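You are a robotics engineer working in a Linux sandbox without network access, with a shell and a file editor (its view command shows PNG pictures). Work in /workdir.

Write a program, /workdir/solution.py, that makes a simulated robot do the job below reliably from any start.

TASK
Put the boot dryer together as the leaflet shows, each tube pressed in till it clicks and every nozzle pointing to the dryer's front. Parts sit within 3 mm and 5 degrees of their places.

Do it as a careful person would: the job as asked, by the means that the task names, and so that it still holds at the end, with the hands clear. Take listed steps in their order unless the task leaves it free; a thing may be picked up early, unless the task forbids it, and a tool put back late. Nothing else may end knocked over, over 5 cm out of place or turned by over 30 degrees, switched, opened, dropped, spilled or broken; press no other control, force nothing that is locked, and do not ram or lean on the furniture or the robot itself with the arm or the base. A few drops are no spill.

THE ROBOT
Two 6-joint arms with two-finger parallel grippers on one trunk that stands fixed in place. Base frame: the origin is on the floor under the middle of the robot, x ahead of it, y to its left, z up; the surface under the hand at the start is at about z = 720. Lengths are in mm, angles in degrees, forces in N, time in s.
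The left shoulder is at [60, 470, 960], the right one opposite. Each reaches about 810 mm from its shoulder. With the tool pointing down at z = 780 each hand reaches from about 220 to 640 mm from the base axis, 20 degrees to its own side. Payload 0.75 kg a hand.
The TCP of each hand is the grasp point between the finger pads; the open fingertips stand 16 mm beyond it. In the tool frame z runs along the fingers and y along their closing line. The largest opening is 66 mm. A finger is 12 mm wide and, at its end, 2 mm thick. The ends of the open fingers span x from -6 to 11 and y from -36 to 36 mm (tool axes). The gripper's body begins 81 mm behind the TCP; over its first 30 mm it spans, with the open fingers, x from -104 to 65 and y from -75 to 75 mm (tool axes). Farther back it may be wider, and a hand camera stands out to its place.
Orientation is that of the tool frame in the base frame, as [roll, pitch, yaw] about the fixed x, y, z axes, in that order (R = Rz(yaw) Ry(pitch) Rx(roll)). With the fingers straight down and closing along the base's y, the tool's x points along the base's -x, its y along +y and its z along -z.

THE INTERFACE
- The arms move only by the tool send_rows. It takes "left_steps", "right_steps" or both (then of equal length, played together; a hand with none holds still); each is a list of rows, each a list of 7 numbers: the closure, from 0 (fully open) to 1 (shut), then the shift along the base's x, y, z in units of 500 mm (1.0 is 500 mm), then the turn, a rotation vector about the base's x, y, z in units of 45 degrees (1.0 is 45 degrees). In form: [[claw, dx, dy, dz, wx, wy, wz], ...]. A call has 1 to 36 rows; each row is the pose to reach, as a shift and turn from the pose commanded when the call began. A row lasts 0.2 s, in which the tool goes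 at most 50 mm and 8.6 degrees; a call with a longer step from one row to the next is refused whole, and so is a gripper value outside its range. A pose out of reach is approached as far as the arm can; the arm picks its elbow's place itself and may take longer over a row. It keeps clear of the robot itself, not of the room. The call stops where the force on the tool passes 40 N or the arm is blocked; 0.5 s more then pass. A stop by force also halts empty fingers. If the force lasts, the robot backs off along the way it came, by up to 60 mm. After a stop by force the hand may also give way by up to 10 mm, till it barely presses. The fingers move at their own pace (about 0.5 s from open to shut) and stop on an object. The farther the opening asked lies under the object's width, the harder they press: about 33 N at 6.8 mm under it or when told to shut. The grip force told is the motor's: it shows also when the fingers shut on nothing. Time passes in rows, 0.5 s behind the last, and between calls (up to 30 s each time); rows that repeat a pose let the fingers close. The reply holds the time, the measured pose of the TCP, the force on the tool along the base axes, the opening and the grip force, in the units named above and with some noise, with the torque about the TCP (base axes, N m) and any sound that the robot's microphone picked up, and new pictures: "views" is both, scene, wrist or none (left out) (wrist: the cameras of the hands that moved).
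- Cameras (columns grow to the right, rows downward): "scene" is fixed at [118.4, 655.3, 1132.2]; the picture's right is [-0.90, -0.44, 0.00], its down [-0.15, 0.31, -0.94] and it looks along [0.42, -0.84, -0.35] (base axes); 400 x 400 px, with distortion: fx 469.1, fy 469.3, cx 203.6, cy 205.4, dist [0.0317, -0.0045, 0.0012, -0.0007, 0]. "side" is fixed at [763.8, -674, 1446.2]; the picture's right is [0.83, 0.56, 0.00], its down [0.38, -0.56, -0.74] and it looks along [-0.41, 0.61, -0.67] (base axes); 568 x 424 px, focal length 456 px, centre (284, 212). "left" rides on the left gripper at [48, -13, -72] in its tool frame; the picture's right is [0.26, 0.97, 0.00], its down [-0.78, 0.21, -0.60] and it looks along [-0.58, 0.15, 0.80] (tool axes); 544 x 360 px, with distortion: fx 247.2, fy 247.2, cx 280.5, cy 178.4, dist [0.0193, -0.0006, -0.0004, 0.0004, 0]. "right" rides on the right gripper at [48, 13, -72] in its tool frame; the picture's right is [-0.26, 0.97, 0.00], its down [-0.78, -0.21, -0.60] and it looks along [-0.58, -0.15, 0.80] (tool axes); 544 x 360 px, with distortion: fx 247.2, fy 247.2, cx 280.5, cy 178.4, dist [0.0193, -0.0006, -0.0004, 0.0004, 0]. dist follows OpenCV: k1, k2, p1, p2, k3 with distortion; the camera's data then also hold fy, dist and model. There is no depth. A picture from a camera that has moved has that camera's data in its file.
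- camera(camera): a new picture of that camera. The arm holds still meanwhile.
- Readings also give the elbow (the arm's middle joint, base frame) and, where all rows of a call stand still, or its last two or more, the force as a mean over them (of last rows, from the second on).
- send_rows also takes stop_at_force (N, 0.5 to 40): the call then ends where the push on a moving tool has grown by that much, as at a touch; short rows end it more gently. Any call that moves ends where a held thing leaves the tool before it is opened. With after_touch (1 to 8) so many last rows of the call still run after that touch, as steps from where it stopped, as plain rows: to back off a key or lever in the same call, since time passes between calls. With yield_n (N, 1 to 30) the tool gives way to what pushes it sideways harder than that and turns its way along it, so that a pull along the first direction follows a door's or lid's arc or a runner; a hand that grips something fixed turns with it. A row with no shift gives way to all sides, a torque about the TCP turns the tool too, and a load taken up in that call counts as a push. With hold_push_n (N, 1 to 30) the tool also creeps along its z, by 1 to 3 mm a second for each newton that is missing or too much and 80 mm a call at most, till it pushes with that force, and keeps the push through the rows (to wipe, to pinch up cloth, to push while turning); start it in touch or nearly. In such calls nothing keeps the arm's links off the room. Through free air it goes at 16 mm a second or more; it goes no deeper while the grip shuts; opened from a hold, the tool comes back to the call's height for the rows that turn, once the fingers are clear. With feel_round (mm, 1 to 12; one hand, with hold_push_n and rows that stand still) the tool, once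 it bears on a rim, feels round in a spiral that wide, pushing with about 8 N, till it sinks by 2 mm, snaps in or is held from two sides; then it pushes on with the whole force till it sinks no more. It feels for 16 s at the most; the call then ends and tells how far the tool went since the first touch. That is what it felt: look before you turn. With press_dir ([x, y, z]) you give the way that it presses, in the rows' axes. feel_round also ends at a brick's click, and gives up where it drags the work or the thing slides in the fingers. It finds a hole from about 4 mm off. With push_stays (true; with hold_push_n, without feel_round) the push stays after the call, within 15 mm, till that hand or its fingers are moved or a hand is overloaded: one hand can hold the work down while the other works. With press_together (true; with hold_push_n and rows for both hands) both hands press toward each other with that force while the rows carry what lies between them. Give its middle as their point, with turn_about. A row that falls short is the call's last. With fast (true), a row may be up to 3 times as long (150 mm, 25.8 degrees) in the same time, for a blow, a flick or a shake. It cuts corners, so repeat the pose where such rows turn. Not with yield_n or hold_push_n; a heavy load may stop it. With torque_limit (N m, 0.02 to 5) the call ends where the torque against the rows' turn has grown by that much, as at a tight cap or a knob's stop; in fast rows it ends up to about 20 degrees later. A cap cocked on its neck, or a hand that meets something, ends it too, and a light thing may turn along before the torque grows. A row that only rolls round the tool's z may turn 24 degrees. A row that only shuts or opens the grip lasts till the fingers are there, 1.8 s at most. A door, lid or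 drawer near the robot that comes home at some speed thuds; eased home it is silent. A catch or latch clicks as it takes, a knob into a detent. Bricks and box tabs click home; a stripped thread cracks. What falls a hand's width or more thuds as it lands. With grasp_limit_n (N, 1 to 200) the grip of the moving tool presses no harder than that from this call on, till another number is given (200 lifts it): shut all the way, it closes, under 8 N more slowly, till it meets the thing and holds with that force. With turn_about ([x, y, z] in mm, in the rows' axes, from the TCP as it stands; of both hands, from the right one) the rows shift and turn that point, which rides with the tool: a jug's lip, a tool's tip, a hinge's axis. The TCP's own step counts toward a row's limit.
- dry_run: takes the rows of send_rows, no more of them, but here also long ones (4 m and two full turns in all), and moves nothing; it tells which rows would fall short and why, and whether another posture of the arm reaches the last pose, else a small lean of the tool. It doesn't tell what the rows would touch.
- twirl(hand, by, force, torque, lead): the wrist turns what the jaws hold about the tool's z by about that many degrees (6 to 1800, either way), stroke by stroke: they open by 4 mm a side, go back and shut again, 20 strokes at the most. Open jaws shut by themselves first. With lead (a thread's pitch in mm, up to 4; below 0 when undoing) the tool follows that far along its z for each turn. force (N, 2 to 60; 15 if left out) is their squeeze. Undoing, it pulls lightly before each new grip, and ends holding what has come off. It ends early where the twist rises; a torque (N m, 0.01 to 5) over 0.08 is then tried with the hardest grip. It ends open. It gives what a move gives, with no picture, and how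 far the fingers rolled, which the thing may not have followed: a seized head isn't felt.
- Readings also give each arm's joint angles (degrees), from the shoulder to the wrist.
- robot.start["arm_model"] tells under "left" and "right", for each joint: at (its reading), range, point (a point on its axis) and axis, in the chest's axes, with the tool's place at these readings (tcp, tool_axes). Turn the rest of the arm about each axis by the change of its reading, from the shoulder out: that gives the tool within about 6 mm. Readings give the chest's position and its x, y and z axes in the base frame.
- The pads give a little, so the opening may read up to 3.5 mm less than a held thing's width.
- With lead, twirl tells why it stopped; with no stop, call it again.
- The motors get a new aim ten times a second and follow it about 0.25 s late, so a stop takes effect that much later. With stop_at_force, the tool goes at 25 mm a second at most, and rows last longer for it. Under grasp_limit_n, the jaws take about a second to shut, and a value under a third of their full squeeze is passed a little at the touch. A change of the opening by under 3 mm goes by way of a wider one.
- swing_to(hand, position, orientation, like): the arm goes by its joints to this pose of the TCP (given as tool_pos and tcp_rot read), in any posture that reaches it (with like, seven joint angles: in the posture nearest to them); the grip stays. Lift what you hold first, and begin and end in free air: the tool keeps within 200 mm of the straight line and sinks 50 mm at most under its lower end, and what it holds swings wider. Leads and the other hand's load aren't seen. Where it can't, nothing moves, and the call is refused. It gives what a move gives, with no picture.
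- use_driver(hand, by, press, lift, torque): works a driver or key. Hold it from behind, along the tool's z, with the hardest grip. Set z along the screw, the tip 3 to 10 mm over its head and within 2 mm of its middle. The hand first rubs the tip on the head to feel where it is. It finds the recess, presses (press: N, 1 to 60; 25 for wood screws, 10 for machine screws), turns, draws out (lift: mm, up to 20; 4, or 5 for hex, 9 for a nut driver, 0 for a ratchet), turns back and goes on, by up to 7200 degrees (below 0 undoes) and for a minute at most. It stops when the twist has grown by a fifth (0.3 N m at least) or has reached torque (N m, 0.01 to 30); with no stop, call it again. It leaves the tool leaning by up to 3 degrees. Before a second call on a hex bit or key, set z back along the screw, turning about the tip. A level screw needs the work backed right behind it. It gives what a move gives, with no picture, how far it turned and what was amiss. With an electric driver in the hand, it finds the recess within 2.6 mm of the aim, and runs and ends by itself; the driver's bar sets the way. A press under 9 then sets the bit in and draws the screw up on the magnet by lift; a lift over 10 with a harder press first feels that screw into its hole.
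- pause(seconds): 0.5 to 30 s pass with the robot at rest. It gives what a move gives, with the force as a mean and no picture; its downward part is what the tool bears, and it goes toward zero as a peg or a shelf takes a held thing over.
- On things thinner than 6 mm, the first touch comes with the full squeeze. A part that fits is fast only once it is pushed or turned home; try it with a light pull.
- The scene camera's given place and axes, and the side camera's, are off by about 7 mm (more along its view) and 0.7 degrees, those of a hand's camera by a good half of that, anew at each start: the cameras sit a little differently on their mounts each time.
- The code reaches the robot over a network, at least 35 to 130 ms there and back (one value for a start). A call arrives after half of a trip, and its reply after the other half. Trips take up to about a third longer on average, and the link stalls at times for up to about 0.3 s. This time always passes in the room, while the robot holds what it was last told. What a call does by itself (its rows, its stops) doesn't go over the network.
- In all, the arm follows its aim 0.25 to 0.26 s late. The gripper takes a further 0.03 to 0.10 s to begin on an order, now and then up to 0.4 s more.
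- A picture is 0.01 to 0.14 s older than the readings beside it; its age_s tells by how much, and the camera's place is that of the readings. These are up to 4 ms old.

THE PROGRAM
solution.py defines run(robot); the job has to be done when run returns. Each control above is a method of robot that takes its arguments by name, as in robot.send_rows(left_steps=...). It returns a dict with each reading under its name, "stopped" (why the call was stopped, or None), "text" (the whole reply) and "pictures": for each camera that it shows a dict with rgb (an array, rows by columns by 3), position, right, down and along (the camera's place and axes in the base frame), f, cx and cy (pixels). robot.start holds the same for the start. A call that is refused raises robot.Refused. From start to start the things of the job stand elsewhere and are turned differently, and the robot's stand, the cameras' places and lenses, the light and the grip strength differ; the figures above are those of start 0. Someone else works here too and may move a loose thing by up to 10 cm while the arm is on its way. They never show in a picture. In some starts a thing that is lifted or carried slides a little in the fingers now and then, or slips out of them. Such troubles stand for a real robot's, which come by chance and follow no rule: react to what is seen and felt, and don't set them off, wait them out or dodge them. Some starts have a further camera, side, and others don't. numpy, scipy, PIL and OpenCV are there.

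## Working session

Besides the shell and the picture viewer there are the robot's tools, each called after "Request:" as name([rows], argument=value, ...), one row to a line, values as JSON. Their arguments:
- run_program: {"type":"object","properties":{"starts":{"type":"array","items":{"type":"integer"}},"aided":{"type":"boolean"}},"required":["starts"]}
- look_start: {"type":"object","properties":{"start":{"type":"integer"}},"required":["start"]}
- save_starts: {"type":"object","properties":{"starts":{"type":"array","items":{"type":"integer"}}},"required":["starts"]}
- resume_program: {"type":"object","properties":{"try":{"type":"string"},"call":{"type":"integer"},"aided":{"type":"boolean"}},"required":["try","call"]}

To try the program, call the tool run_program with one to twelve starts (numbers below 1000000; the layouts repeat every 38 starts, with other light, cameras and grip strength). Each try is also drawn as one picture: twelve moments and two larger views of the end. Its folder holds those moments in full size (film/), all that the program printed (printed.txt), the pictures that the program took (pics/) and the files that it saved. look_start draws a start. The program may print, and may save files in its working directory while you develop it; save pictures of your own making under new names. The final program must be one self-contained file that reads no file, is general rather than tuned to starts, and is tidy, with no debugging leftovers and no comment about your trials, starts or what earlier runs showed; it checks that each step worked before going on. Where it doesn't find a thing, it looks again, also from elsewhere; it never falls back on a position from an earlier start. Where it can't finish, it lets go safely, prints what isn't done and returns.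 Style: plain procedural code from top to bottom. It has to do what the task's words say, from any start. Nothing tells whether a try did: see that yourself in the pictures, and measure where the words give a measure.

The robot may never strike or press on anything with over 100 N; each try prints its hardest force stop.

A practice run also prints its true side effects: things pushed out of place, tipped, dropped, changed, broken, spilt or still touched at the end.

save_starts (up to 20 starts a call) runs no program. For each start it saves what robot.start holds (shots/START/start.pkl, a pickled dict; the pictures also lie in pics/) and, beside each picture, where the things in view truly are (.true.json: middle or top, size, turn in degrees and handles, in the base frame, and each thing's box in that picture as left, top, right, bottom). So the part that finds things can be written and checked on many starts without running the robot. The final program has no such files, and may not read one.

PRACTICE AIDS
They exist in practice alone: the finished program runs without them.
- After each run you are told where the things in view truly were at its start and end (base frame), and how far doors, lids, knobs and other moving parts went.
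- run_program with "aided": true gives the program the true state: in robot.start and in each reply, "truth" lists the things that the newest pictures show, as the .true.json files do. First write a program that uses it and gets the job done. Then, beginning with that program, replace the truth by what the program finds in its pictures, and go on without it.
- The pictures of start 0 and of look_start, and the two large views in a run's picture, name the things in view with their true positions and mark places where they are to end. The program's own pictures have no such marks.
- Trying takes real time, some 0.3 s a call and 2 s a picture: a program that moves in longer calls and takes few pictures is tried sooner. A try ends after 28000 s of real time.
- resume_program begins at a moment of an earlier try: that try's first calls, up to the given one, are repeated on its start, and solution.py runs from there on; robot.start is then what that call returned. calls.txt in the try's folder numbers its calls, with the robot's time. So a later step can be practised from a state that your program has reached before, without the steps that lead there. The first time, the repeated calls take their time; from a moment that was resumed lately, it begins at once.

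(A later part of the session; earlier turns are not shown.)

```bash
cd /workdir; cat src/f_plan.py
```

```text
# ---------------------------------------------------------------- choosing how to take a part and where to set it

YAWS = np.arange(0, 360, 10)
STAND_OFF, RAISE = 65, 50           # how far the hand backs off a part, and lifts it out of its seat
REGRIP, TURN = 5, 3                 # the costs of taking a part anew: from a spare seat, and to turn it on its tube


def pointing(azimuth, tilt, at, depth=6):
    """The tool's pose with a point between its pads and its fingers tilted from straight down toward an azimuth."""
    return frame(about_z(azimuth) @ about_y(180 - tilt), at) @ frame(at=(-3, 0, -depth))


def finger_gap(points, opening):
    """The distance of points in the tool's frame from the fingers, apart from their pads."""
    x, y, z = np.moveaxis(points, -1, 0)
    y = np.abs(y) - opening / 2
    return np.max([np.abs(x + 1) - np.interp(z, (-40, 16), (27, 9)), np.interp(z, (-72, -40, 16), (6.5, 4.6, 0)) - y,
                   y - np.interp(z, (-40, 16), (27, 2)), 5 * (z + 8)], axis=0)


def grips_on(kind):
    """Poses of the tool in a part's frame (styles, azimuths, 4, 4) and what speaks against each.

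    A good grip is low, touches the part with the pads alone, and lets the camera see its foot.
    """
    heights, depths = (np.arange(36, TUBE_LENGTH[kind] - 10, 14), [6]) if kind in TUBE_LENGTH else ((26, 29, 32), (6, 10))
    styles = grid(heights, np.arange(0, 91, 10), depths)
    tools = np.vstack([pointing(YAWS, tilt, height * UP, depth) for height, tilt, depth in styles])
    skin = place(inv(tools), np.vstack([ring(section) for section in SECTIONS[kind]]))
    palm = np.min([solid_gap(skin - box.mean(1), np.ptp(box, axis=1) / 2, 0).min(1) for box in PALM], axis=0)
    fingers = np.minimum(finger_gap(skin, 2 * RADIUS), finger_gap(skin, 66) - 1).min(1)
    sight = gaps(tools, np.linspace((48, 0, -72, 0), (24, 0, -30, 0), 5), SOLIDS[kind])
    lens = norm(skin - (48, 0, -72), axis=-1).min(1)
    cost = np.where((palm < 4) | (fingers < 0) | (lens < 19), np.inf, 2 * np.maximum(1 - palm / 14, 0) + np.maximum(1 - fingers / 1.5, 0))
    cost += np.clip(2 - sight / 5, 0, 5) + np.clip((place(inv(tools), [-4 * UP])[:, 0, 0] - 30) / 20, 0, 1.5)
    cost += np.maximum(5 - lens / 5, 0)
    cost = cost.reshape(len(styles), -1) + styles[:, :1] / 60 + (styles[:, 2:] - 6) / 10
    usable = np.isfinite(cost).any(1)
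    return tools.reshape(len(styles), -1, 4, 4)[usable], cost[usable]


GRIPS = {kind: grips_on(kind) for kind in SECTIONS}


def last_resort(room, least, enough):
    """A cost that rises steeply where there is less than enough room, and is endless under the least."""
    return np.where(room < least, np.inf, 12 * np.maximum(enough - room, 0) / (enough - least))


def pose_costs(hand, tools, solids, opening=66, load=None):
    """What speaks against each pose of the tool: joints near their limits and things near the hand."""
    q = true_posture(hand, tools)
    room = np.minimum(q - JOINT_LOW, JOINT_HIGH - q)
    cost = 3 * (np.maximum(1 - room / (15, 12, 40, 25, 28, 25), 0) ** 2).sum(1) + last_resort(room.min(1), 0.5, 5)
    reached = np.isfinite(cost)
    gap = clearance(hand, q[reached], solids, opening, load)
    cost[reached] += 3 * np.maximum(1 - gap / ROOMY, 0) ** 2 + last_resort(gap, 3, TIGHT)
    return cost


def work_costs(hand, tools, solids):
    """What speaks against taking or leaving a part at each pose, with the ways in from behind and from above."""
    flat = tools.reshape(-1, 4, 4)
    cost = pose_costs(hand, flat, solids)
    fine, shut_tips = np.isfinite(cost), np.c_[np.vstack(finger_rings(2 * RADIUS, 5)).reshape(-1, 3), np.zeros(24)]
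    cost[fine] += last_resort(gaps(flat[fine], shut_tips, solids, 4.0), 0, 4) / 4
    for way, opening in ((backed(flat, STAND_OFF), 66), (shifted(flat, RAISE * UP), 2 * RADIUS), (backed(flat, STAND_OFF / 2), 66)):
        fine = np.isfinite(cost)
        cost[fine] += 0.4 * pose_costs(hand, way[fine], solids, opening)
    return cost.reshape(tools.shape[:-2])


def grip_costs(kind, pose, solids):
    return np.array([work_costs(hand, pose @ GRIPS[kind][0], solids) for hand in SIDE])


def seat_pose(seat):
    """Where a part's foot is when it sits there. A seat is the thing it is on, a point on that, and its depth."""
    return frame(about_z(heading(THINGS[1]["pose"][:3, 0])), place(seat["on"]["pose"], seat["at"]))


def offset_from(seat, pose):
    return place(inv(seat_pose(seat)), pose[:3, 3])


def yaw_in(seat, pose):
    return heading((inv(seat_pose(seat)) @ pose)[:3, 0])


def sits_in(seat, pose):
    """Whether a part with this pose has its foot in the seat, home or not."""
    x, y, z = offset_from(seat, pose)
    return np.hypot(x, y) < 8 and -8 < z < seat["depth"] - 3 and lean(pose) < 15


def spare_seats(kind):
    """Where a part can be set down to be taken anew: tubes in front of the base, nozzles in holders or front sockets."""
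    if kind in TUBE_LENGTH:
        return [dict(on=THINGS[0], at=(-135, y, 0), depth=0, clicks=False) for y in (-120, -60, 0, 60, 120)]
    return ([dict(on=THINGS[0], at=(*at, 2), depth=HOLDER_TOP - 2, clicks=False) for at in HOLDERS]
            + [dict(on=THINGS[1], at=(*at, SOCKET_TOP - SPIGOT), depth=SPIGOT, clicks=False) for at in SOCKETS["short"]])


def turned_poses(seat):
    return seat_pose(seat) @ frame(about_z(YAWS))


def seat_costs(part, seat):
    """What speaks against holding the part in a seat (yaws, hands, styles, azimuths)."""
    kind, solids = part["kind"], room_solids(part)
    free = gaps(turned_poses(seat), part_balls(kind, above=44), solids) > 4
    table = grip_costs(kind, seat_pose(seat), solids) if free.any() else np.zeros((2, *GRIPS[kind][1].shape))
    makeshift = kind in NOZZLE_BEND and seat["on"] is THINGS[1]
    return np.array([np.roll(table, -k, -1) + (1.0 * makeshift if free[k] else np.inf) for k in range(len(YAWS))])


def finishing_costs(part, seats):
    """What it costs to finish a part at the first seat, where it may be turned but is never lifted out again.

    Returns that for the part left in each seat at each yaw, held there in each grip, and carried in each grip.
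    """
    kind, tables = part["kind"], np.array([seat_costs(part, seat) for seat in seats])
    standing = np.full(tables.shape[:2], np.inf)
    standing[0, :len(YAWS) if kind in TUBE_LENGTH else 1] = 0
    for _ in range(4):
        turning = tables[0] + standing[0, :, None, None, None] + GRIPS[kind][1]
        for _ in range(len(YAWS) // 2):
            turning = np.minimum(turning, np.minimum(np.roll(turning, 1, 0), np.roll(turning, -1, 0)) + 0.1 + 0.1 * tables[0])
        standing[0] = np.minimum(standing[0], (tables[0] + turning).min((1, 2, 3)) + TURN)
    for _ in range(3):
        carried = (tables + standing[..., None, None, None]).min((0, 1)) + GRIPS[kind][1]
        standing[1:] = np.minimum(standing[1:], (tables[1:] + carried).min((2, 3, 4)) + REGRIP)
    return standing + np.where(np.isfinite(tables).any((2, 3, 4)), 0, np.inf), turning, carried


def plan_move(part, goal):
    """The cheapest first grip on the way to the goal, with the seats where the part may be set down next."""
    kind, in_place = part["kind"], sits_in(goal, part["pose"])
    taking = grip_costs(kind, part["pose"], room_solids(part))
    taking += np.random.default_rng(part["failures"]).random(taking.shape) * min(part["failures"], 3)
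    for seats in ([goal], [goal] + spare_seats(kind)):
        standing, turning, carried = finishing_costs(part, seats)
        total = taking + (turning[round(yaw_in(goal, part["pose"]) / 10)] if in_place else carried)
        if in_place or total.min() < REGRIP + 3:
            break
    hand, style, azimuth = np.unravel_index(total.argmin(), total.shape)
    return dict(cost=total.min(), part=part, hand=list(SIDE)[hand], tool=GRIPS[kind][0][style, azimuth],
                seats=seats, standing=standing, in_place=in_place)


def held_costs(plan):
    """What speaks against each seat and yaw for the part as it now lies in the hand."""
    tools = np.array([turned_poses(seat) for seat in plan["seats"]]) @ inv(plan["part"]["grip"])
    return work_costs(plan["hand"], tools, room_solids())


def choose_seat(plan):
    """The numbers of the seat and of the yaw that suit the held part best, or None."""
    cost = plan["standing"] + held_costs(plan)
    return np.unravel_index(cost.argmin(), cost.shape) if np.isfinite(cost.min()) else None


def choose_turn(plan, yaw):
    """The yaw to which a part that is held in its goal at this yaw is best turned."""
    steps = (round(yaw / 10) + np.outer((1, -1), np.arange(len(YAWS) // 2))) % len(YAWS)
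    table = np.minimum(held_costs(plan)[0][steps], [20] + [np.inf] * (steps.shape[1] - 1))
    return YAWS[steps.flat[(np.cumsum(0.1 + 0.1 * table, 1) + table + plan["standing"][0][steps]).argmin()]]
```

```bash
cd /workdir; cat src/g_find.py
```

```text
# ---------------------------------------------------------------- finding the board and the parts

TABLE_HEIGHT = 720
MESH["board and base"] = join([MESH["board"], MESH["base"]])
LYING = {"long": [about_y(90)], "short": [about_y(90)],
         "orange": [about((1, 0, 0), 90), about((1, 0, 0), -90), about_y(-65)],
         "teal": [about((1, 0, 0), 90), about((1, 0, 0), -90), about_y(-73)]}
SPOTS = [(0, 270, -75), (0, 270, -15), (0, -270, 75), (0, -270, 15), (-120, 130, -40), (-120, -130, 40), (0, 0, 0),
         (-130, 330, -40), (-130, -330, 40), (90, 130, -20), (90, -130, 20), (0, 430, 0), (0, -430, 0)]     # x, y, azimuth


def shift_scores(view, kind, pose, shifts, blur, count=70):
    """How well a thing's outline lies on a picture's edges, for each of many shifts of its pose."""
    pose = view["camera"] @ pose
    line = outline(view, MESH[kind], pose, 4.0)
    line = subset(line, ~hidden_by(line["at"] + 0.4 * line["out"], MESH[kind], pose))
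    some = subset(line, slice(None, None, len(line["at"]) // count + 1))
    points = some["at"] + (shifts @ view["camera"][:3, :3].T)[:, None]
    return edge_scores(view, points, some["along"], blur) / max(len(some["at"]), 1)


def fit_pose(views, kind, pose, doubt, others=()):
    """Fits one thing to pictures whose cameras are known. Returns its pose and each picture's match and size."""
    start, prior = pose, inv(doubt)
    for reach in (4, 3, 2, 1.5, 1.2, 1):
        known, pull, quality = prior.copy(), -prior @ untwist(inv(start) @ pose), []
        for view in views:
            seen = view["camera"] @ pose
            line, = seen_outlines(view, [(kind, seen)], [(thing["kind"], view["camera"] @ thing["pose"]) for thing in others])
            offset, weight = match_edges(view, line, reach)
            motion = pixel_motion(view, line, seen)
            known += (motion.T * weight * EDGE_WEIGHT) @ motion
            pull += (motion.T * weight * EDGE_WEIGHT) @ offset
            quality.append((weight.sum(), len(weight)))
        pose = pose @ twist(np.linalg.solve(known, pull))
    return pose, np.array(quality)


def board_in(picture):
    """The board's pose in the robot's frame as one picture shows it, and how well it matches there."""
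    view = dict(make_view(picture), camera=inv(camera_pose(picture)))
    shifts = grid(np.arange(-70, 71, 7), np.arange(-70, 71, 7), [0])
    guesses = [frame(about_z(yaw), (x, y, TABLE_HEIGHT + MAT_OVER_TABLE))
               for x, y, yaw in grid((330, 470, 610), (-210, -70, 70, 210), np.arange(-30, 31, 3))]
    scores = np.array([shift_scores(view, "board and base", pose, shifts, 3, 250) for pose in guesses])
    fits = [fit_pose([view], "board and base", shifted(guesses[k], shifts[scores[k].argmax()]), spread(12, 12, 8, 1, 1, 2))
            for k in np.argsort(-scores.max(1))[:5]]
    pose, ((matched, count),) = max(fits, key=lambda fit: fit[1][0, 0] / (fit[1][0, 1] + 100))
    return pose, matched / (count + 100)


def find_board():
    """Finds the board with one camera after another, then again with the hands raised; returns whether it did."""
    pictures = NOW["reply"]["pictures"]
    for swivel in (None, 30, 55):
        if swivel:
            for hand in SIDE:
                follow(hand, [np.r_[read_joints(hand)[0], PARKED[1:]], PARKED])
            follow("right", [PARKED + (swivel, 15, 0, 0, -15, 0)])
            pictures = {name: note(NOW["robot"].camera(camera=name))["pictures"][name] for name in pictures}
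        for name in [name for name in ("side", "scene", "right", "left") if name in pictures]:
            pose, match = board_in(pictures[name])
            if match > 0.45:
                NOW["stand"] = inv(frame(about_z(heading(pose[:3, 0])), (*pose[:2, 3], TABLE_HEIGHT + MAT_OVER_TABLE)))
                return True
    return False


def colour_share(view, kind, points):
    """How many of these points (..., points, 3) show a nozzle's colour; tubes and base have none to go by."""
    if kind not in NOZZLE_BEND:
        return np.ones(points.shape[:-2])
    if kind not in view["maps"]:
        red, green, blue = np.moveaxis(view["level"], -1, 0)
        shown = {"orange": (red - green > 0.33) & (green - blue > 0.3),
                 "teal": (green - red > 0.35) & (np.abs(green - blue) < 0.25)}[kind]
        view["maps"][kind] = cv2.morphologyEx(shown.astype(np.uint8), cv2.MORPH_CLOSE, np.ones((19, 19)))   # fills in the shine
    return view["maps"][kind][pixel_index(view, project(view, place(view["camera"], points)))].mean(-1)


def floor_height(points):
    on_mat = (np.abs(points[:, :2] - MAT_MIDDLE) < np.add(MAT_HALF, 5)).all(1)
    on_base = (np.abs(place(inv(THINGS[1]["pose"]), points)[:, :2]) < BASE_HALF).all(1) & (THINGS[1]["state"] != "lost")
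    return np.where(on_base, BASE_TOP, np.where(on_mat, 0, -MAT_OVER_TABLE))


def seated_guesses(kind):
    """Pairs of a pose and shifts of it, for the places that are made for a thing: pegs, sockets, holders, tubes."""
    poses = [seat_pose(seat) for seat in SEATS if seat["kind"] == kind and seat["on"]]
    if kind in NOZZLE_BEND:
        poses += [seat_pose(seat) for seat in spare_seats(kind)]
        poses = [pose @ frame(about_z(yaw)) for pose in poses for yaw in range(0, 360, 15)]
    else:
        poses += [frame(at=(*at, 0)) for at in PEGS] if kind in TUBE_LENGTH else [np.eye(4)]
    return [(pose, np.zeros((1, 3))) for pose in poses]


def loose_guesses(kind, views):
    """Pairs of a pose and shifts of it, for every way in which a thing may stand or lie where these pictures look."""
    if kind == "base":
        shifts = grid(np.arange(-60, 61, 5), np.arange(-60, 61, 5), [0])
        return [(frame(about_z(yaw), (x, y, 0)), shifts) for x, y, yaw in grid((-60, 60), (-60, 60), np.arange(-45, 46, 3))]
    yaws = range(0, 360, 15 if kind in NOZZLE_BEND else 8)
    turns = [about_z(yaw) @ lying for lying in LYING[kind] for yaw in yaws]
    turns += [about_z(yaw) for yaw in (yaws if kind in NOZZLE_BEND else [0])]
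    guesses = []
    for cell in grid(np.arange(-200, 141, 110), np.arange(-440, 441, 110), [0]):
        spots = cell + grid(np.arange(-55, 55, 5), np.arange(-55, 55, 5), [0.0])
        spots[:, 2] = floor_height(spots)
        middles = spots[:, None] + [20 * UP, 40 * UP]
        spots = spots[np.sum([colour_share(view, kind, middles) * in_sight(view, place(view["camera"], spots + 20 * UP))
                              for view in views], axis=0) > 0]
        for rotation in turns if len(spots) else []:
            middle, low = rotation @ SECTIONS[kind][:, 0].mean(0), (MESH[kind]["points"] @ rotation[2]).min()
            guesses.append((frame(rotation, spots.mean(0) - [*middle[:2], low]), spots - spots.mean(0)))
    return guesses


def propped_guesses(kind, poses, count, tumble, reach):
    """Pairs of a pose and shifts of it for a thing that may lean on something, with its lowest point on the floor or a holder.

    They are drawn round the given poses: turned by up to tumble degrees and shifted by up to reach mm.
    """
    middle, steps, guesses = core_of(kind).mean(0), np.linspace(-reach, reach, 11), []
    for k, vector in enumerate(Rotation.random(count, 0).as_rotvec(degrees=True) * tumble / 180):
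        pose = poses[k % len(poses)] @ frame(turn(vector), middle) @ frame(at=-middle)
        points, shifts = place(pose, MESH[kind]["points"]), grid(steps, steps, (0, HOLDER_TOP))
        lowest = points[points[:, 2].argmin()]
        guesses.append((pose, shifts + np.outer(floor_height(lowest + shifts) - lowest[2], UP)))
    return guesses


def unexplained(view):
    """The view without the edges that belong to known things."""
    free = np.ones(view["sight"].shape, np.uint8)
    for line in seen_outlines(view, [(thing["kind"], view["camera"] @ thing["pose"]) for thing in known_things()]):
        free[pixel_index(view, project(view, line["at"]))] = 0
    return dict(view, maps={}, sight=view["sight"] * cv2.erode(free, np.ones((5, 5))))


def core_of(kind):
    """Points along the middle of a thing."""
    return SECTIONS[kind][1::2, 0] if kind in SECTIONS else np.zeros((1, 3))


def stands_free(kind, pose):
    solids = [solid for thing in known_things()[1:] for solid in solids_of(thing)]
    return kind == "base" or gaps(pose[None], np.c_[core_of(kind), np.full(len(core_of(kind)), 8)], solids)[0] > 0


def ranked_poses(masked, kind, guesses, blur=2):
    """Each guess with the shift that suits the pictures best, the most promising first."""
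    ranked = []
    for pose, shifts in guesses:
        points, scores = place(pose, core_of(kind)) + shifts[:, None], np.zeros(len(shifts))
        for view in [view for view in masked if in_sight(view, place(view["camera"], points.reshape(-1, 3))).any()]:
            scores += shift_scores(view, kind, pose, shifts, blur) + 0.5 * colour_share(view, kind, points) * (kind in NOZZLE_BEND)
        ranked.append((scores.max(), shifted(pose, shifts[scores.argmax()])))
    return [pose for _, pose in sorted(ranked, key=lambda pair: -pair[0])]


def fit_poses(views, kind, poses, apart):
    """Fits the first poses, no more than three within so many mm of each other; returns each one's match, kind and pose."""
    core, finds = core_of(kind), []
    for pose in poses[:80]:
        near = sum(norm(place(pose, core).mean(0) - place(other, core).mean(0)) < apart for _, _, other in finds)
        if near < 3 and len(finds) < 8 and stands_free(kind, pose):
            pose, quality = fit_pose(views, kind, pose, loose_doubt(kind, 4), known_things())
            colour = max(colour_share(view, kind, place(pose, core)) for view in views)
            finds.append((quality[:, 0].sum() / (quality[:, 1].sum() + 15) * min(1, 2 * colour), kind, pose))
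    return finds


def loose_doubt(kind, size):
    """The uncertainty of a thing's pose that is known to about so many mm; the base stays flat on the mat."""
    return size ** 2 * (spread(1, 1, 0.05, 0.025, 0.025, 0.4) if kind == "base" else spread(1, 1, 0.6, 1, 1, 2))


def lost_things(*kinds):
    return [thing for thing in THINGS if thing["state"] == "lost" and (thing["kind"] in kinds or not kinds)]


def take_finds(finds):
    """Takes the good finds for lost things, the surest first."""
    for match, kind, pose in sorted(finds, key=lambda find: -find[0] * (1.15 if find[1] == "long" else 1)):
        if match > 0.5 and lost_things(kind) and stands_free(kind, pose):
            found = lost_things(kind)[0]
            set_pose(found, pose)
            found.update(state="loose", doubt=loose_doubt(kind, 1.5))


def find_lost(views, anywhere):
    """Seeks the lost things in these pictures, in their usual places or anywhere; returns the finds too weak to take."""
    weak = []
    for group in (["base"], NOZZLE_BEND, TUBE_LENGTH):
        masked, finds = [unexplained(view) for view in views] if lost_things(*group) else [], []
        for kind in [kind for kind in group if lost_things(kind)]:
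            guesses = loose_guesses(kind, views) if anywhere else seated_guesses(kind)
            finds += fit_poses(views, kind, ranked_poses(masked, kind, guesses), 40)
        take_finds(finds)
        weak += [(match, kind, pose) for match, kind, pose in finds if match > 0.25 and lost_things(kind) and stands_free(kind, pose)]
    return weak


def find_propped(views, kind, pose):
    """Seeks a part in these pictures near a pose, however it is turned."""
    masked = [unexplained(view) for view in views]
    poses = ranked_poses(masked, kind, propped_guesses(kind, [pose], 1200, 180, 25), 4)
    poses = ranked_poses(masked, kind, propped_guesses(kind, poses[:30], 750, 22, 10))
    take_finds(fit_poses(views, kind, poses, 3))


def look_over(spot, azimuth, distance=330):
    """Takes a picture of a point from above, with whichever hand does that best; returns the view or None."""
    options = []
    for hand, tilt in [(hand, tilt) for hand in SIDE for tilt in (0, 15, 30, 45)]:
        tools = pointing(YAWS, tilt, spot) @ frame(at=distance * about_y(-20)[:, 2] * -1 + (-45, 0, 78))
        costs = pose_costs(hand, tools, room_solids(), load=ARMS[hand]["holds"]) + tilt / 15 + np.abs(wrapped(YAWS - azimuth)) / 30
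        options.append((costs.min() + 2 * (spot[1] * SIDE[hand] > 0) + 20 * bool(ARMS[hand]["holds"]), hand, tools[costs.argmin()]))
    cost, hand, tool = min(options, key=lambda option: option[0])
    return look(hand) if np.isfinite(cost) and travel(hand, tool) else None


def looks_round(spot, distance):
    """Pictures of a point from two sides."""
    azimuth = heading(spot - place(NOW["stand"], shoulder("left" if spot[1] > 0 else "right")))
    return [view for side in (-45, 45) for view in [look_over(spot, azimuth + side, distance)] if view]


def survey(spots, least, views=()):
    """Looks over one spot after another till nothing is lost, and returns whether that is so.

    Each search goes by so many pictures at least. What may be a lost part gets a closer look.
    """
    views, checked = list(views), []
    for x, y, azimuth in spots:
        if len(views) >= least:
            find_lost(views[-4:], anywhere=False)
            weak = [(match, kind, pose, place(pose, core_of(kind)).mean(0)) for match, kind, pose in find_lost(views[-least:], anywhere=True)]
            weak = [find for find in weak if find[1] != "base" and all(norm(find[3] - middle) > 25 for middle in checked)]
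            if weak:
                _, kind, pose, middle = max(weak, key=lambda find: find[0])
                checked.append(middle)
                find_propped(views[-1:] + looks_round(middle, 270), kind, pose)
            if not lost_things():
                return True
        views += [view for view in [look_over(np.array([x, y, 30.0]), azimuth)] if view]
    return False


def seek_lost():
    """Looks for what is lost, first round the place where it was last seen."""
    x, y, _ = lost_things()[0]["pose"][:3, 3]
    return survey(sorted(SPOTS, key=lambda spot: np.hypot(spot[0] - x, spot[1] - y)), 2, looks_round(np.array([x, y, 30.0]), 330))
```

```bash
cd /workdir; cat src/h_job.py
```

```text
# ---------------------------------------------------------------- checking


def is_there(view, thing):
    """Whether a standing thing matches the picture just taken, if need be after fitting it anew."""
    for size in (3, 8):
        if thing["count"] > 50 and thing["match"] < 0.55:
            refit(view, thing, doubt=loose_doubt(thing["kind"], size))
    return thing["count"] <= 50 or thing["match"] > FAIR_MATCH


def holding(hand):
    return 30 < read_opening(hand) < 43 and ARMS[hand]["claw"] == 1


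def load_pose(hand):
    return true_tool(hand) @ ARMS[hand]["holds"]["grip"]


def load_height(hand, seat):
    return offset_from(seat, load_pose(hand))[2]


def has_slid(part, grip):
    return np.abs(difference(part["grip"], grip)).max() > 5


def slide_doubt(kind, grip):
    """How a held part can move between the pads: along its axis, across it, round the closing line and round its axis."""
    closing, pads = inv(grip)[:3, 1], inv(grip)[:3, 3]
    ways = np.array([np.r_[10 * UP, 0, 0, 0], np.r_[2 * np.cross(closing, UP), 0, 0, 0],
                     7 * np.r_[np.radians(np.cross(pads, closing)), closing], np.r_[0, 0, 0, 10 * UP] * (kind in NOZZLE_BEND)])
    return ways.T @ ways + spread(*[0.4] * 6)


def swung_grips(view, part):
    """The three likeliest poses in the hand of a part that has swung far round the closing line."""
    grips = frame(about_y(np.arange(-150, 151, 8)), (3, 0, 6)) @ frame(at=(-3, 0, -6)) @ part["grip"]
    shifts = grid(np.arange(-16, 17, 4), [0], np.arange(-16, 17, 4))
    scores = np.array([shift_scores(dict(view, camera=view["mount"]), part["kind"], grip, shifts, 3, 150) for grip in grips])
    return [shifted(grips[k], shifts[scores[k].argmax()]) for k in np.argsort(-scores.max(1))[:3]]


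def check_load(hand, freedom):
    """Sees how the held part lies in the fingers now. Returns the view, or None if the part has left the hand."""
    if not holding(hand):
        return None
    part = ARMS[hand]["holds"]
    part["doubt"] = part["doubt"] + spread(0.7, 0.7, 1, 1, 1, 1) * freedom ** 2
    view = look(hand)
    for width, enough in ((1, max(0.66, part["best"] - 0.08)), (1, 0.6), (2, 0.55)):
        if part["match"] < enough:
            refit(view, part, doubt=slide_doubt(part["kind"], part["grip"]) * width ** 2)
    for grip in swung_grips(view, part) if part["match"] < FAIR_MATCH else []:
        refit(view, part, grip=grip, doubt=slide_doubt(part["kind"], grip))
    part["best"] = part["match"]
    return view if holding(hand) else None


def doubt_base(size):
    """Allows for the base having slid by about so many mm, and puts its tubes back where the sockets hold them."""
    THINGS[1]["doubt"] = THINGS[1]["doubt"] + loose_doubt("base", size)
    for seat in SEATS:
        if seat["kind"] in TUBE_LENGTH and seat["part"]:
            seat["part"].update(pose=seat_pose(seat), doubt=spread(0.3, 0.3, 0.3, 0.15, 0.15, 0.15))


def sits_right(seat, part, within):
    """Whether a part is home in its seat and, if it is a nozzle, points to the front within so many degrees."""
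    home = norm(offset_from(seat, part["pose"])) < within and lean(part["pose"]) < within + 1
    return part["state"] == "fast" and (part["kind"] in TUBE_LENGTH or home and abs(yaw_in(seat, part["pose"])) < within)


def inspect_dryer():
    """Looks at the dryer from two sides. What neither picture shows is lost, and a seat that isn't right is open again."""
    things = [THINGS[1]] + [part for part in THINGS if part["state"] == "fast"]
    verdicts = [[] for _ in things]
    doubt_base(2)
    for part in things:
        part["doubt"] = part["doubt"] + spread(0.3, 0.3, 1, 0.3, 0.3, 2) * (part["kind"] in NOZZLE_BEND)
    for azimuth in (-40, 40):
        view = look_over(place(THINGS[1]["pose"], 150 * UP), azimuth, 280)
        for thing, verdict in zip(things, verdicts):
            verdict += [is_there(view, thing)] if view and thing["count"] > 50 else []
    for thing, verdict in zip(things, verdicts):
        if verdict and not any(verdict) and THINGS[1]["state"] != "lost":
            thing["state"] = "lost"
    for seat in SEATS:
        if seat["part"] and not sits_right(seat, seat["part"], 3.2):
            seat["part"] = None


# ---------------------------------------------------------------- taking a part and setting it in


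def grasp(plan):
    """Closes the hand on the part, watching it on the way in; returns whether the hand holds it."""
    hand, part = plan["hand"], plan["part"]
    if not travel(hand, backed(part["pose"] @ plan["tool"], STAND_OFF)):
        return False
    for back, within in ((STAND_OFF, 6), (STAND_OFF / 2, 4), (0, 2.5)):
        reached = settle(hand, backed(part["pose"] @ plan["tool"], back), within)
        if not is_there(look(hand), part):
            part["state"] = "lost"
        if not reached or part["state"] == "lost":
            go_straight(hand, backed(true_tool(hand), STAND_OFF - back), 0.6)
            return False
    settle(hand, part["pose"] @ plan["tool"], 2.5)
    set_claw(hand, 1)
    part.update(grip=inv(true_tool(hand)) @ part["pose"], state="held", best=0)
    ARMS[hand]["holds"] = part
    return check_load(hand, 2) is not None


def lift(hand):
    """Draws the held part straight up out of its seat; returns whether the hand still holds it."""
    clear = load_pose(hand)[2, 3] + RAISE - 5
    for _ in range(3):
        missing = clear - load_pose(hand)[2, 3]
        if missing > 12:
            go_straight(hand, shifted(true_tool(hand), missing * UP), 0.3)
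            if not check_load(hand, 1.5):
                return False
    return True


def let_go(hand):
    """Opens the hand, backs it off and sees where the part stands."""
    part = ARMS[hand]["holds"]
    part.update(pose=load_pose(hand), state="loose" if read_opening(hand) > 30 else "lost", doubt=loose_doubt(part["kind"], 2))
    ARMS[hand]["holds"] = None
    set_claw(hand, 0)
    if not go_straight(hand, backed(true_tool(hand), STAND_OFF), 0.6):
        go_straight(hand, shifted(true_tool(hand), RAISE * UP), 0.6)
    if part["state"] == "loose" and not is_there(look(hand), part):
        part["state"] = "lost"


def tool_over(hand, seat, yaw, height):
    """The tool's pose that holds the part upright, with this yaw, so high over its place on the seat."""
    return seat_pose(seat) @ frame(about_z(yaw), height * UP) @ inv(ARMS[hand]["holds"]["grip"])


def hover(hand, seat, yaw):
    """Brings the held part's foot down to just over the seat's rim, by sight; returns whether it is there."""
    part = ARMS[hand]["holds"]
    planned = part["grip"]
    if not travel(hand, tool_over(hand, seat, yaw, RAISE)):
        return False
    for heights in ([], [22], [16, 12]):
        for height in heights:
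            if not go_straight(hand, tool_over(hand, seat, yaw, seat["depth"] + height), 0.5):
                return False
        view = check_load(hand, 0.5 if heights else 1.5)
        if view is None or part["match"] < FAIR_MATCH or has_slid(part, planned):
            return False
        if seat["on"] is not THINGS[0] and not (is_there(view, THINGS[1]) and is_there(view, seat["on"])) and not part["inspected"]:
            part["inspected"] = True
            go_straight(hand, shifted(true_tool(hand), RAISE * UP), 0.6)
            inspect_dryer()
            return False
    return True


def ease_off(hand):
    """Takes the press off in small steps, so that the hand neither lifts the part nor sinks when it opens."""
    low = read_tool(hand)[2, 3]
    for _ in range(15):
        if NOW["reply"][hand + "_force"][2] < 3.5 or read_tool(hand)[2, 3] > low + 0.8:
            break
        send(hand, [np.r_[2.5 * UP, 0, 0, 0]] * 2)


def lower(hand, seat, yaw, press=6):
    """Lowers the held part in small steps till it clicks or goes no deeper, and returns whether it did either.

    Over the rim each step corrects its aim. The lag is how far the part has stayed behind the steps:
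    the soft joints press the harder the greater it is.
    """
    clicks, lag, floor = NOW["clicks"], 0, min(load_height(hand, seat), 0) - 6
    for _ in range(60):
        height = load_height(hand, seat)
        firm = NOW["clicks"] > clicks or lag > (14 if seat["clicks"] and height < 8 else press)
        if firm or height < floor or not holding(hand):
            break
        touching = height < seat["depth"] - 2 or lag > 3
        went = go_straight(hand, shifted(true_tool(hand), -3 * UP) if touching else tool_over(hand, seat, yaw, height - 3))
        lag = max(lag + 2 - (height - load_height(hand, seat)), 0)
        if not went:
            break
    ease_off(hand)
    return firm


def insert(hand, seat, yaw):
    """Presses the held part into its seat; returns whether it is home.

    Where it binds, the hand lines it up anew. Where it lands on the rim, the hand aims again and at last feels for the hole.
    """
    clicks = NOW["clicks"]
    for attempt in range(5):
        firm = lower(hand, seat, yaw, 6 + attempt)
        doubt_base(1.5)
        if seat["clicks"] and NOW["clicks"] > clicks:
            return True
        if not check_load(hand, 1.5):
            return False
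        height = load_height(hand, seat)
        if height < 3 and (firm or not seat["clicks"]):
            return True
        if attempt >= 2 and height > 8:
            send(hand, [np.zeros(6)] * 3, hold_push_n=10, feel_round=4, press_dir=[0, 0, -1])
            ease_off(hand)
            doubt_base(4)
            check_load(hand, 1.5)
        elif height > seat["depth"] - 3:
            go_straight(hand, tool_over(hand, seat, yaw, height + 6), 0.5)
            check_load(hand, 0.5)
        else:
            go_straight(hand, tool_over(hand, seat, yaw, height), 0.5)
    return False


def turn_to(hand, seat, yaw):
    """Turns a nozzle that is held on its tube to this yaw, by sight, and presses it down again."""
    for step in range(10):
        now = yaw_in(seat, load_pose(hand))
        if abs(wrapped(yaw - now)) < 1.2:
            break
        arc = now + np.linspace(0, np.clip(wrapped(yaw - now), -25, 25), 6)[1:]
        path = true_posture(hand, np.array([tool_over(hand, seat, angle, -1) for angle in arc]))
        if joint_room(path).min() < -3 or not follow(hand, path, 0.5) or not check_load(hand, 1):
            break
    if step:
        lower(hand, seat, yaw)


def set_down(plan):
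    """Carries the held part to its goal, or to a spare seat on the way there, and presses it in.

    Returns the seat that its foot is in and whether it is home there.
    """
    hand, part, goal = plan["hand"], plan["part"], plan["seats"][0]
    part["inspected"] = False
    for attempt in range(8):
        if not holding(hand) or (lost_things("base") and not seek_lost()):
            break
        if plan["seats"][0] is goal and (attempt == 5 or goal["on"]["state"] == "lost" or choose_seat(plan) is None):
            seats = spare_seats(part["kind"])
            plan = dict(plan, seats=seats, standing=finishing_costs(part, [goal] + seats)[0][1:])
        choice = choose_seat(plan)
        if choice is None:
            break
        seat, yaw, grip = plan["seats"][choice[0]], YAWS[choice[1]], part["grip"]
        if hover(hand, seat, yaw):
            home = insert(hand, seat, yaw)
            if home and seat is goal and part["kind"] in NOZZLE_BEND:
                turn_to(hand, seat, yaw)
            if home or sits_in(seat, load_pose(hand)):
                return seat, home
            lift(hand)
        plan["standing"][choice] += 0 if has_slid(part, grip) else 1.5
    return None, False


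def lay_down(hand):
    """Lowers the held part onto a free spot of the mat, however it lies in the fingers."""
    part, solids = ARMS[hand]["holds"], room_solids()
    spots = grid(np.arange(-140, 101, 40), np.arange(-330, 331, 55), [0])
    spots = spots[np.argsort(-gaps(frame(at=spots), np.array([[0, 0, 20, 0]]), solids[:5] + solids[7:], 100))[:12]]
    tools = np.vstack([pointing(YAWS, tilt, (0, 0, 0)) for tilt in range(0, 61, 15)])
    heights = place(tools @ part["grip"], MESH[part["kind"]]["points"])[..., 2]
    ways = grid(np.arange(len(spots)), np.arange(len(tools)), (0, 20))
    tools = shifted(tools[ways[:, 1]], spots[ways[:, 0]] + np.outer(ways[:, 2] - heights.min(1)[ways[:, 1]], UP))
    cost = work_costs(hand, tools, solids) + (heights.mean(1) - heights.min(1))[ways[:, 1]] / 10 + ways[:, 2] / 5
    cost += last_resort(gaps(shifted(tools, 30 * UP), part_balls(part["kind"], part["grip"]), solids), 3, ROOMY)
    tool = tools[cost.argmin()]
    if np.isfinite(cost.min()) and travel(hand, shifted(tool, RAISE * UP)):
        lower(hand, dict(on=THINGS[0], at=(tool @ part["grip"])[:3, 3], depth=np.inf, clicks=False), 0)


def move_part(plan):
    """Takes a part, brings it a step nearer to its goal and lets it go; returns whether it was pressed home there."""
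    hand, goal, seat, home = plan["hand"], plan["seats"][0], None, False
    if grasp(plan):
        if plan["in_place"]:
            yaw = yaw_in(goal, load_pose(hand))
            seat, home = goal, insert(hand, goal, yaw)
            if home and goal["kind"] in NOZZLE_BEND:
                turn_to(hand, goal, choose_turn(plan, yaw))
        elif lift(hand):
            seat, home = set_down(plan)
            if seat is None and holding(hand):
                lay_down(hand)
    if ARMS[hand]["holds"]:
        let_go(hand)
    return seat is goal and home


# ---------------------------------------------------------------- the job


def work_on(seat):
    """Makes one move toward filling a seat; returns False if no part can be brought there."""
    if "socket" in seat:
        seat["on"] = seat["socket"]["part"]
    parts = [part for part in known_things() if part["kind"] == seat["kind"]]
    parts = [part for part in parts if sits_in(seat, part["pose"])] or [part for part in parts if part["state"] == "loose"]
    plan = min((plan_move(part, seat) for part in parts), key=lambda plan: plan["cost"], default=None)
    if plan is None or not np.isfinite(plan["cost"]):
        return False
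    part, home = plan["part"], move_part(plan)
    if part["state"] == "loose" and (home if part["kind"] in TUBE_LENGTH else sits_in(seat, part["pose"])):
        part["state"] = "fast"
    if sits_right(seat, part, 2.2 + 0.15 * seat["tries"]):
        seat["part"] = part
        doubt_base(0)
    part["failures"] += not home
    return True


def open_seats():
    return [seat for seat in SEATS if not seat["part"]]


def assemble():
    """Fills the first open seat again and again, till an inspection finds all of them right or one can't be filled."""
    while open_seats() and open_seats()[0]["tries"] < 10:
        seat = open_seats()[0]
        seat["tries"] += 1
        if lost_things():
            seek_lost()
        if lost_things("base") or not work_on(seat):
            seat["tries"] += 4
            survey(SPOTS[:4], 4)
        if not open_seats():
            inspect_dryer()


def begin(robot):
    """Calibrates both hands' cameras, finds the board and the parts; returns whether the board was found."""
    NOW.update(robot=robot, reply=robot.start, clicks=0)
    for hand in SIDE:
        set_up_arm(hand)
        ARMS[hand]["mount"], _ = calibrate_mount(hand, make_view(robot.start["pictures"][hand]))
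    if not find_board():
        return False
    THINGS[:] = [dict(kind=kind, pose=np.eye(4), state="lost", failures=0) for kind in ["board", "base", *SECTIONS, *SECTIONS]]
    THINGS[0].update(state="loose", doubt=spread(*[0.001] * 6))
    THINGS[1].update(state="loose", doubt=loose_doubt("base", 0.5))
    set_up_seats()
    survey(SPOTS, 4)
    return True


def set_up_seats():
    SEATS.clear()
    for tube, nozzle in (("long", "orange"), ("short", "teal")):
        empty = dict(depth=SPIGOT, clicks=False, part=None, tries=0)
        sockets = [dict(empty, kind=tube, on=THINGS[1], at=(*at, SOCKET_TOP - SPIGOT), clicks=True) for at in SOCKETS[tube]]
        SEATS.extend(sockets + [dict(empty, kind=nozzle, on=None, at=(0, 0, TUBE_LENGTH[tube] - SPIGOT), socket=socket)
                                for socket in sockets[::-1]])


def run(robot):
    if not begin(robot):
        print("Not done: the work board was not found, so nothing was put together.")
        return
    assemble()
    for hand in SIDE:
        park(hand)
    for seat in open_seats():
        side = "left" if seat.get("socket", seat)["at"][1] > 0 else "right"
        print(f"Not done: the {side} {seat['kind']} {'tube' if seat['kind'] in TUBE_LENGTH else 'nozzle'} is not in its place.")
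```

```bash
cd /workdir; cat dev/harness.py; cat dev/build.sh; cat tools/plan_test.py; cat tools/events.py; cat tools/seg.sh; ls runs | tail -20
```

```text
"""Dev only: logs every call, picture and step of a run."""
import pickle,time,copy,traceback,numpy as np,cv2,ctypes
cv2.setNumThreads(1)
import scipy.linalg
    for fn in ('scipy_openblas_set_num_threads64_','scipy_openblas_set_num_threads','openblas_set_num_threads'):
        try: getattr(ctypes.CDLL(lib),fn)(1)
        except Exception: pass
LOG=[];W0=time.time()
T0=time.process_time();np.set_printoptions(suppress=True,linewidth=250,formatter=dict(float=lambda x:f'{x:.1f}'))
def say(*a):
    with open('dbg.txt','a') as f: print(*[round(x,2)+0. if isinstance(x,float) else x for x in a],file=f)
class Spy:
    def __init__(s,robot): s.robot=robot;s.start=robot.start;s.Refused=robot.Refused;s.n=0;s.truth=robot.start.get('truth');s.board=None;s.note()
    def note(s):
        for t in s.truth or []:
            if 'board' in t['name']: s.board=np.array([t['centre'][0]+30,t['centre'][1],731.5])
    def __getattr__(s,name):
        def call(**kw):
            r=getattr(s.robot,name)(**kw);s.n+=1;s.truth=r.get('truth',s.truth);s.note()
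            LOG.append((name,kw,{k:v for k,v in r.items() if k not in('pictures','truth','text')}))
            if name=='camera' and 'heard' in r.get('text',''): say('!! camera',r['text'])
            h='left' if 'left_steps' in kw or kw.get('hand')=='left' else 'right'
            if name!='camera' and 't' in r:
                extra=[l for l in r['text'].split('\n') if not l.startswith(('left_','right_','chest','t:')) and 'joints allow' not in l]
                say(f'    #{s.n} mv',h[0],r['t'],len(kw.get(h+'_steps',[])),np.array(r[h+'_tool_pos']),'F',np.array(r[h+'_force']),'w',r[h+'_grip_width'],'q',np.round(np.delete(r[h+'_joint angles'],2)).astype(int),{k:v for k,v in kw.items() if 'steps' not in k} or '',('!! '+str(extra)) if extra else '')
            return r
        return call
def pose_of(S,t):
    if t['state']!='held': return t['pose']
    h=[h for h in S.SIDE if S.ARMS[h]['holds'] is t][0];return S.true_tool(h)@t['grip']
def err(S,spy,t):
    c=[u for u in spy.truth or [] if t['kind'] in u['name']]
    if not c or spy.board is None or t['kind']=='board': return ''
    P=S.MESH[t['kind']]['points'];pose=pose_of(S,t);m=S.place(pose,(P.min(0)+P.max(0))/2*(1 if t['kind']!='base' else 0)+(0 if t['kind']!='base' else np.array([0,0,37.5])))
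    u=min(c,key=lambda u:S.norm(u['centre']-spy.board-m));d=m-(u['centre']-spy.board)
    y=S.wrapped(S.heading(pose[:3,0])-u['yaw']-90)
    return '('+','.join(f'{x:.0f}' for x in d)+(f' y{y:.1f}' if t['kind'] not in S.TUBE_LENGTH else '')+(f" t{S.lean(pose):.0f}/{u['tilt']:.0f}" if u['tilt'] or S.lean(pose)>1 else '')+')'
def overlay(S,view,name):
    arm=S.ARMS[view['hand']];things=S.known_things(view['hand'])
    lines=S.seen_outlines(view,[(t['kind'],view['mount']@t['grip'] if t is arm['holds'] else view['camera']@t['pose']) for t in things])
    s=1.5;im=cv2.resize(view['rgb'][:,:,::-1],None,fx=s,fy=s,interpolation=cv2.INTER_CUBIC)
    for l in lines:
        for p in S.project(view,l['at']): cv2.circle(im,tuple(int(x) for x in np.round((p+.5)*s-.5)),0,(255,0,255),-1)
    cv2.putText(im,name,(5,530),0,.7,(0,255,0),2);cv2.imwrite(f'ov_{name}.jpg',im,[1,88])
def brief(S,x):
    if isinstance(x,dict):
        if 'pose' in x: return f"{x['kind']}@{x['pose'][:3,3]}"
        if 'depth' in x: return f"seat{S.seat_pose(x)[:3,3]}" if x['on'] else 'seat?'
        if 'tool' in x and 'part' in x:
            T=x['tool'];return f"plan({x['cost']:.1f} {x['hand']} {brief(S,x['part'])} h{T[2,3]:.0f} t{180-S.lean(T):.0f} rel{S.heading(T[:3,2]-T[:3,0]):.0f})"
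        return 'view'
    if isinstance(x,(tuple,list)): return '['+' '.join(brief(S,y) for y in x[:2])+']'
    if isinstance(x,np.ndarray) and x.shape==(4,4): return f'{x[:3,3]}y{S.heading(x[:3,0]):.0f}t{S.lean(x):.0f}'
    if isinstance(x,float): return f'{x:.2f}'
    return str(x)
def watch(S,robot):
    spy=Spy(robot);learn=S.learn_from
    def learn2(view):
        h=view['hand'];t0=S.true_tool(h)
        pickle.dump(dict(view={k:v for k,v in view.items() if k not in('level','slopes','maps','sight','holds','rgb')},jpg=cv2.imencode('.png',view['rgb'])[1],THINGS=S.THINGS,SEATS=S.SEATS,ARMS=S.ARMS,stand=S.NOW['stand'],reply={k:v for k,v in S.NOW['reply'].items() if k!='pictures'},board=spy.board,truth=spy.truth),open(f'st_{spy.n:03d}.pkl','wb'))
        v=learn(view);overlay(S,view,f'{spy.n:03d}')
        say(f'   #{spy.n} look',h[0],'' if v['sure'] else 'UNSURE',S.difference(view['tool'],t0),' '.join(f"{t['kind'][:2]}{'*' if t['state']=='held' else ''}:{t['match']:.2f}/{t['count']}"+(err(S,spy,t) if t['count']>60 else '') for t in S.known_things(h) if t.get('count',0)>15))
        return v
    S.learn_from=learn2
    def wrap(name,before):
        f=getattr(S,name)
        def g(*a,**k):
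            args=' '.join(brief(S,x) for x in a if not isinstance(x,(Spy,list)))
            if before: say('>',name,args,'cpu',round(time.process_time()-T0))
            r=f(*a,**k)
            if not before or name in('work_on','survey','turn_to'): say(' <',name,args,'=',brief(S,r),(S.offset_from(a[1],S.load_pose(a[0])) if name in('hover','lower','insert','turn_to') and S.ARMS[a[0]]['holds'] else ''),f"{S.offset_from(a[0],a[1]['pose'])} yaw {S.yaw_in(a[0],a[1]['pose']):.1f} lean {S.lean(a[1]['pose']):.1f}" if name=='sits_right' else '')
            return r
        setattr(S,name,g)
    for n in ('work_on','grasp','set_down','survey','let_go','look_over','lay_down','inspect_dryer','turn_to','find_propped'): wrap(n,True)
    fg=S.fit_poses
    def fg2(views,kind,poses,apart):
        r=fg(views,kind,poses,apart);say('  finds',kind,len(poses),'cpu',round(time.process_time()-T0),' '.join(f'{m:.2f}{brief(S,p)}' for m,k,p in sorted(r,key=lambda f:-f[0])[:5]));return r
    S.fit_poses=fg2
    for n in ('board_in','choose_seat','choose_turn','hover','lower','insert','sits_right'): wrap(n,False)
    for n in ('travel','go_straight','settle','is_there','clear_way','lift','check_load'):
        def wrap2(n=n,f=getattr(S,n)):
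            def g(*a,**k):
                r=f(*a,**k)
                if r is None or (isinstance(r,(bool,np.bool_)) and not r): say(' !! FAILED',n,' '.join(brief(S,x) for x in a))
                return r
            setattr(S,n,g)
        wrap2()
    return spy
def main(S,robot):
    try: S.run(watch(S,robot))
    except Exception: say(traceback.format_exc());raise
    finally: say('END cpu',round(time.process_time()-T0),'wall',round(time.time()-W0));pickle.dump(LOG,open('log.pkl','wb'))
cd /workdir; cat src/*.py > dev/core.py
import sys,time;sys.path.insert(0,'/workdir/dev')
import core as S,harness
from core import *
np.set_printoptions(suppress=True,precision=1,linewidth=200)
LAY={(370,-130):36,(370,-80):22,(370,-30):24,(370,20):5,(370,70):17,(420,-80):2,(420,-30):3,(420,20):11,(420,70):14,(470,-130):16,(470,-80):0,(470,-30):7,(470,20):4,(470,70):1,(520,-80):23,(520,-30):6,(520,20):29,(520,70):18}
def setup(b):
    NOW['stand']=frame(at=(-b[0],-b[1],-731.5));THINGS.clear()
    for h in SIDE: ARMS[h]=dict(error=np.zeros(18),holds=None)
    def add(k,x,y,z=0,a=0): THINGS.append(dict(kind=k,pose=frame(about_z(a),(x,y,z)),state='loose',failures=0))
    add('board',0,0);add('base',0,0)
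    for a in [('long',-60,215),('long',55,320),('short',55,215),('short',-60,320),('orange',55,-215,2.5,35),('orange',-60,-320,2.5,60),('teal',55,-320,2.5,-50),('teal',-60,-215,2.5,-25)]: add(*a)
    set_up_seats()
PAD=np.array([3,0,6.])
def desc(h,T):
    q=true_posture(h,T);return f"az{heading(-T[:3,0]+T[:3,2]):4.0f} q{q[2]:4.0f},{q[4]:4.0f},{q[5]:4.0f} c{clearance(h,q[None],room_solids(part))[0]:3.0f}"
def run(b):
  global part
  setup(b);print(b,LAY.get(b));t0=time.time()
  for g in SEATS:
        if 'socket' in g: g['on']=g['socket']['part']
        kind=g['kind']
        for leg in range(5):
            parts=[t for t in THINGS if t['kind']==kind];parts=[t for t in parts if sits_in(g,t['pose'])] or [t for t in parts if t['state']=='loose']
            p=min([plan_move(t,g) for t in parts],key=lambda p:p['cost']);part=p['part']
            if not np.isfinite(p['cost']): print('   ',kind,'INFEASIBLE');break
            h=p['hand'];T=part['pose']@p['tool'];d1=desc(h,T);frm=part['pose'][:2,3].copy();part['grip']=inv(p['tool']);part['state']='held'
            if p['in_place']: seat,yaw=g,choose_turn(p,yaw_in(g,part['pose']))
            else: c=choose_seat(p);seat,yaw=p['seats'][c[0]],YAWS[c[1]]
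            part['pose']=seat_pose(seat)@frame(about_z(yaw));part['state']='loose'
            if p['cost']>float(LIM) or leg: print(f"    {kind:6s} {p['cost']:4.1f} {h[0]} h{place(p['tool'],PAD)[2]:4.0f} t{180-lean(p['tool']):3.0f} rel{heading(-p['tool'][:3,0]+p['tool'][:3,2]):4.0f} | {frm} {d1} -> {part['pose'][:3,3]} yaw {yaw} {desc(h,part['pose']@p['tool'])}")
            if seat is g and (kind in TUBE_LENGTH or yaw==0): part['state']='fast';part['pose']=seat_pose(g);g['part']=part;break
  print('  time',round(time.time()-t0),flush=True)
LIM=4
if __name__=='__main__':
    for b in LAY:
        if len(sys.argv)<2 or str(LAY[b]) in sys.argv[1:]: run(b)
import sys,glob,pickle,numpy as np
for run in sorted(glob.glob(f'runs/{sys.argv[1]}*')):
    seen=[];out=[];lastgrip=None
    for f in sorted(glob.glob(run+'/st_*.pkl')):
        d=pickle.load(open(f,'rb'))
        if d['board'] is None: continue
        held=[a['holds']['kind'] for a in d['ARMS'].values() if a['holds']]
        for u in d['truth'] or []:
            c=np.array(u['centre'])-d['board'];same=[s for n,s in seen if n==u['name']]
            if not same or min(np.linalg.norm(c-s) for s in same)>8:
                if len(same)>=(1 if 'base' in u['name'] else 2) and not any(k in u['name'] for k in held): out.append(f"{f[-7:-4]} {u['name'].split()[0]} {c.round()} t{u['tilt']:.0f}")
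                seen.append((u['name'],c))
    print(run[5:],out[:8])
# seg.sh RUN FROM TO
awk -v a=$2 -v b=$3 '{ if (match($0,/#[0-9]+/)) n=substr($0,RSTART+1,RLENGTH-1)+0; if (n>=a && n<=b) print }' runs/$1/dbg.txt | sed -E "s/ *!! \['stops so far: [0-9]+, the hardest at [0-9]+ N'\]//; s/^ +//" | cut -c1-${4:-200}
013_start36
013_start4
013_start7
013_start9
014_start0
015_start18
016_start17
016_start18
017_start39
017_start42
017_start44
017_start45
017_start49
017_start54
017_start60
017_start61
017_start62
017_start67
017_start73
017_start74
```

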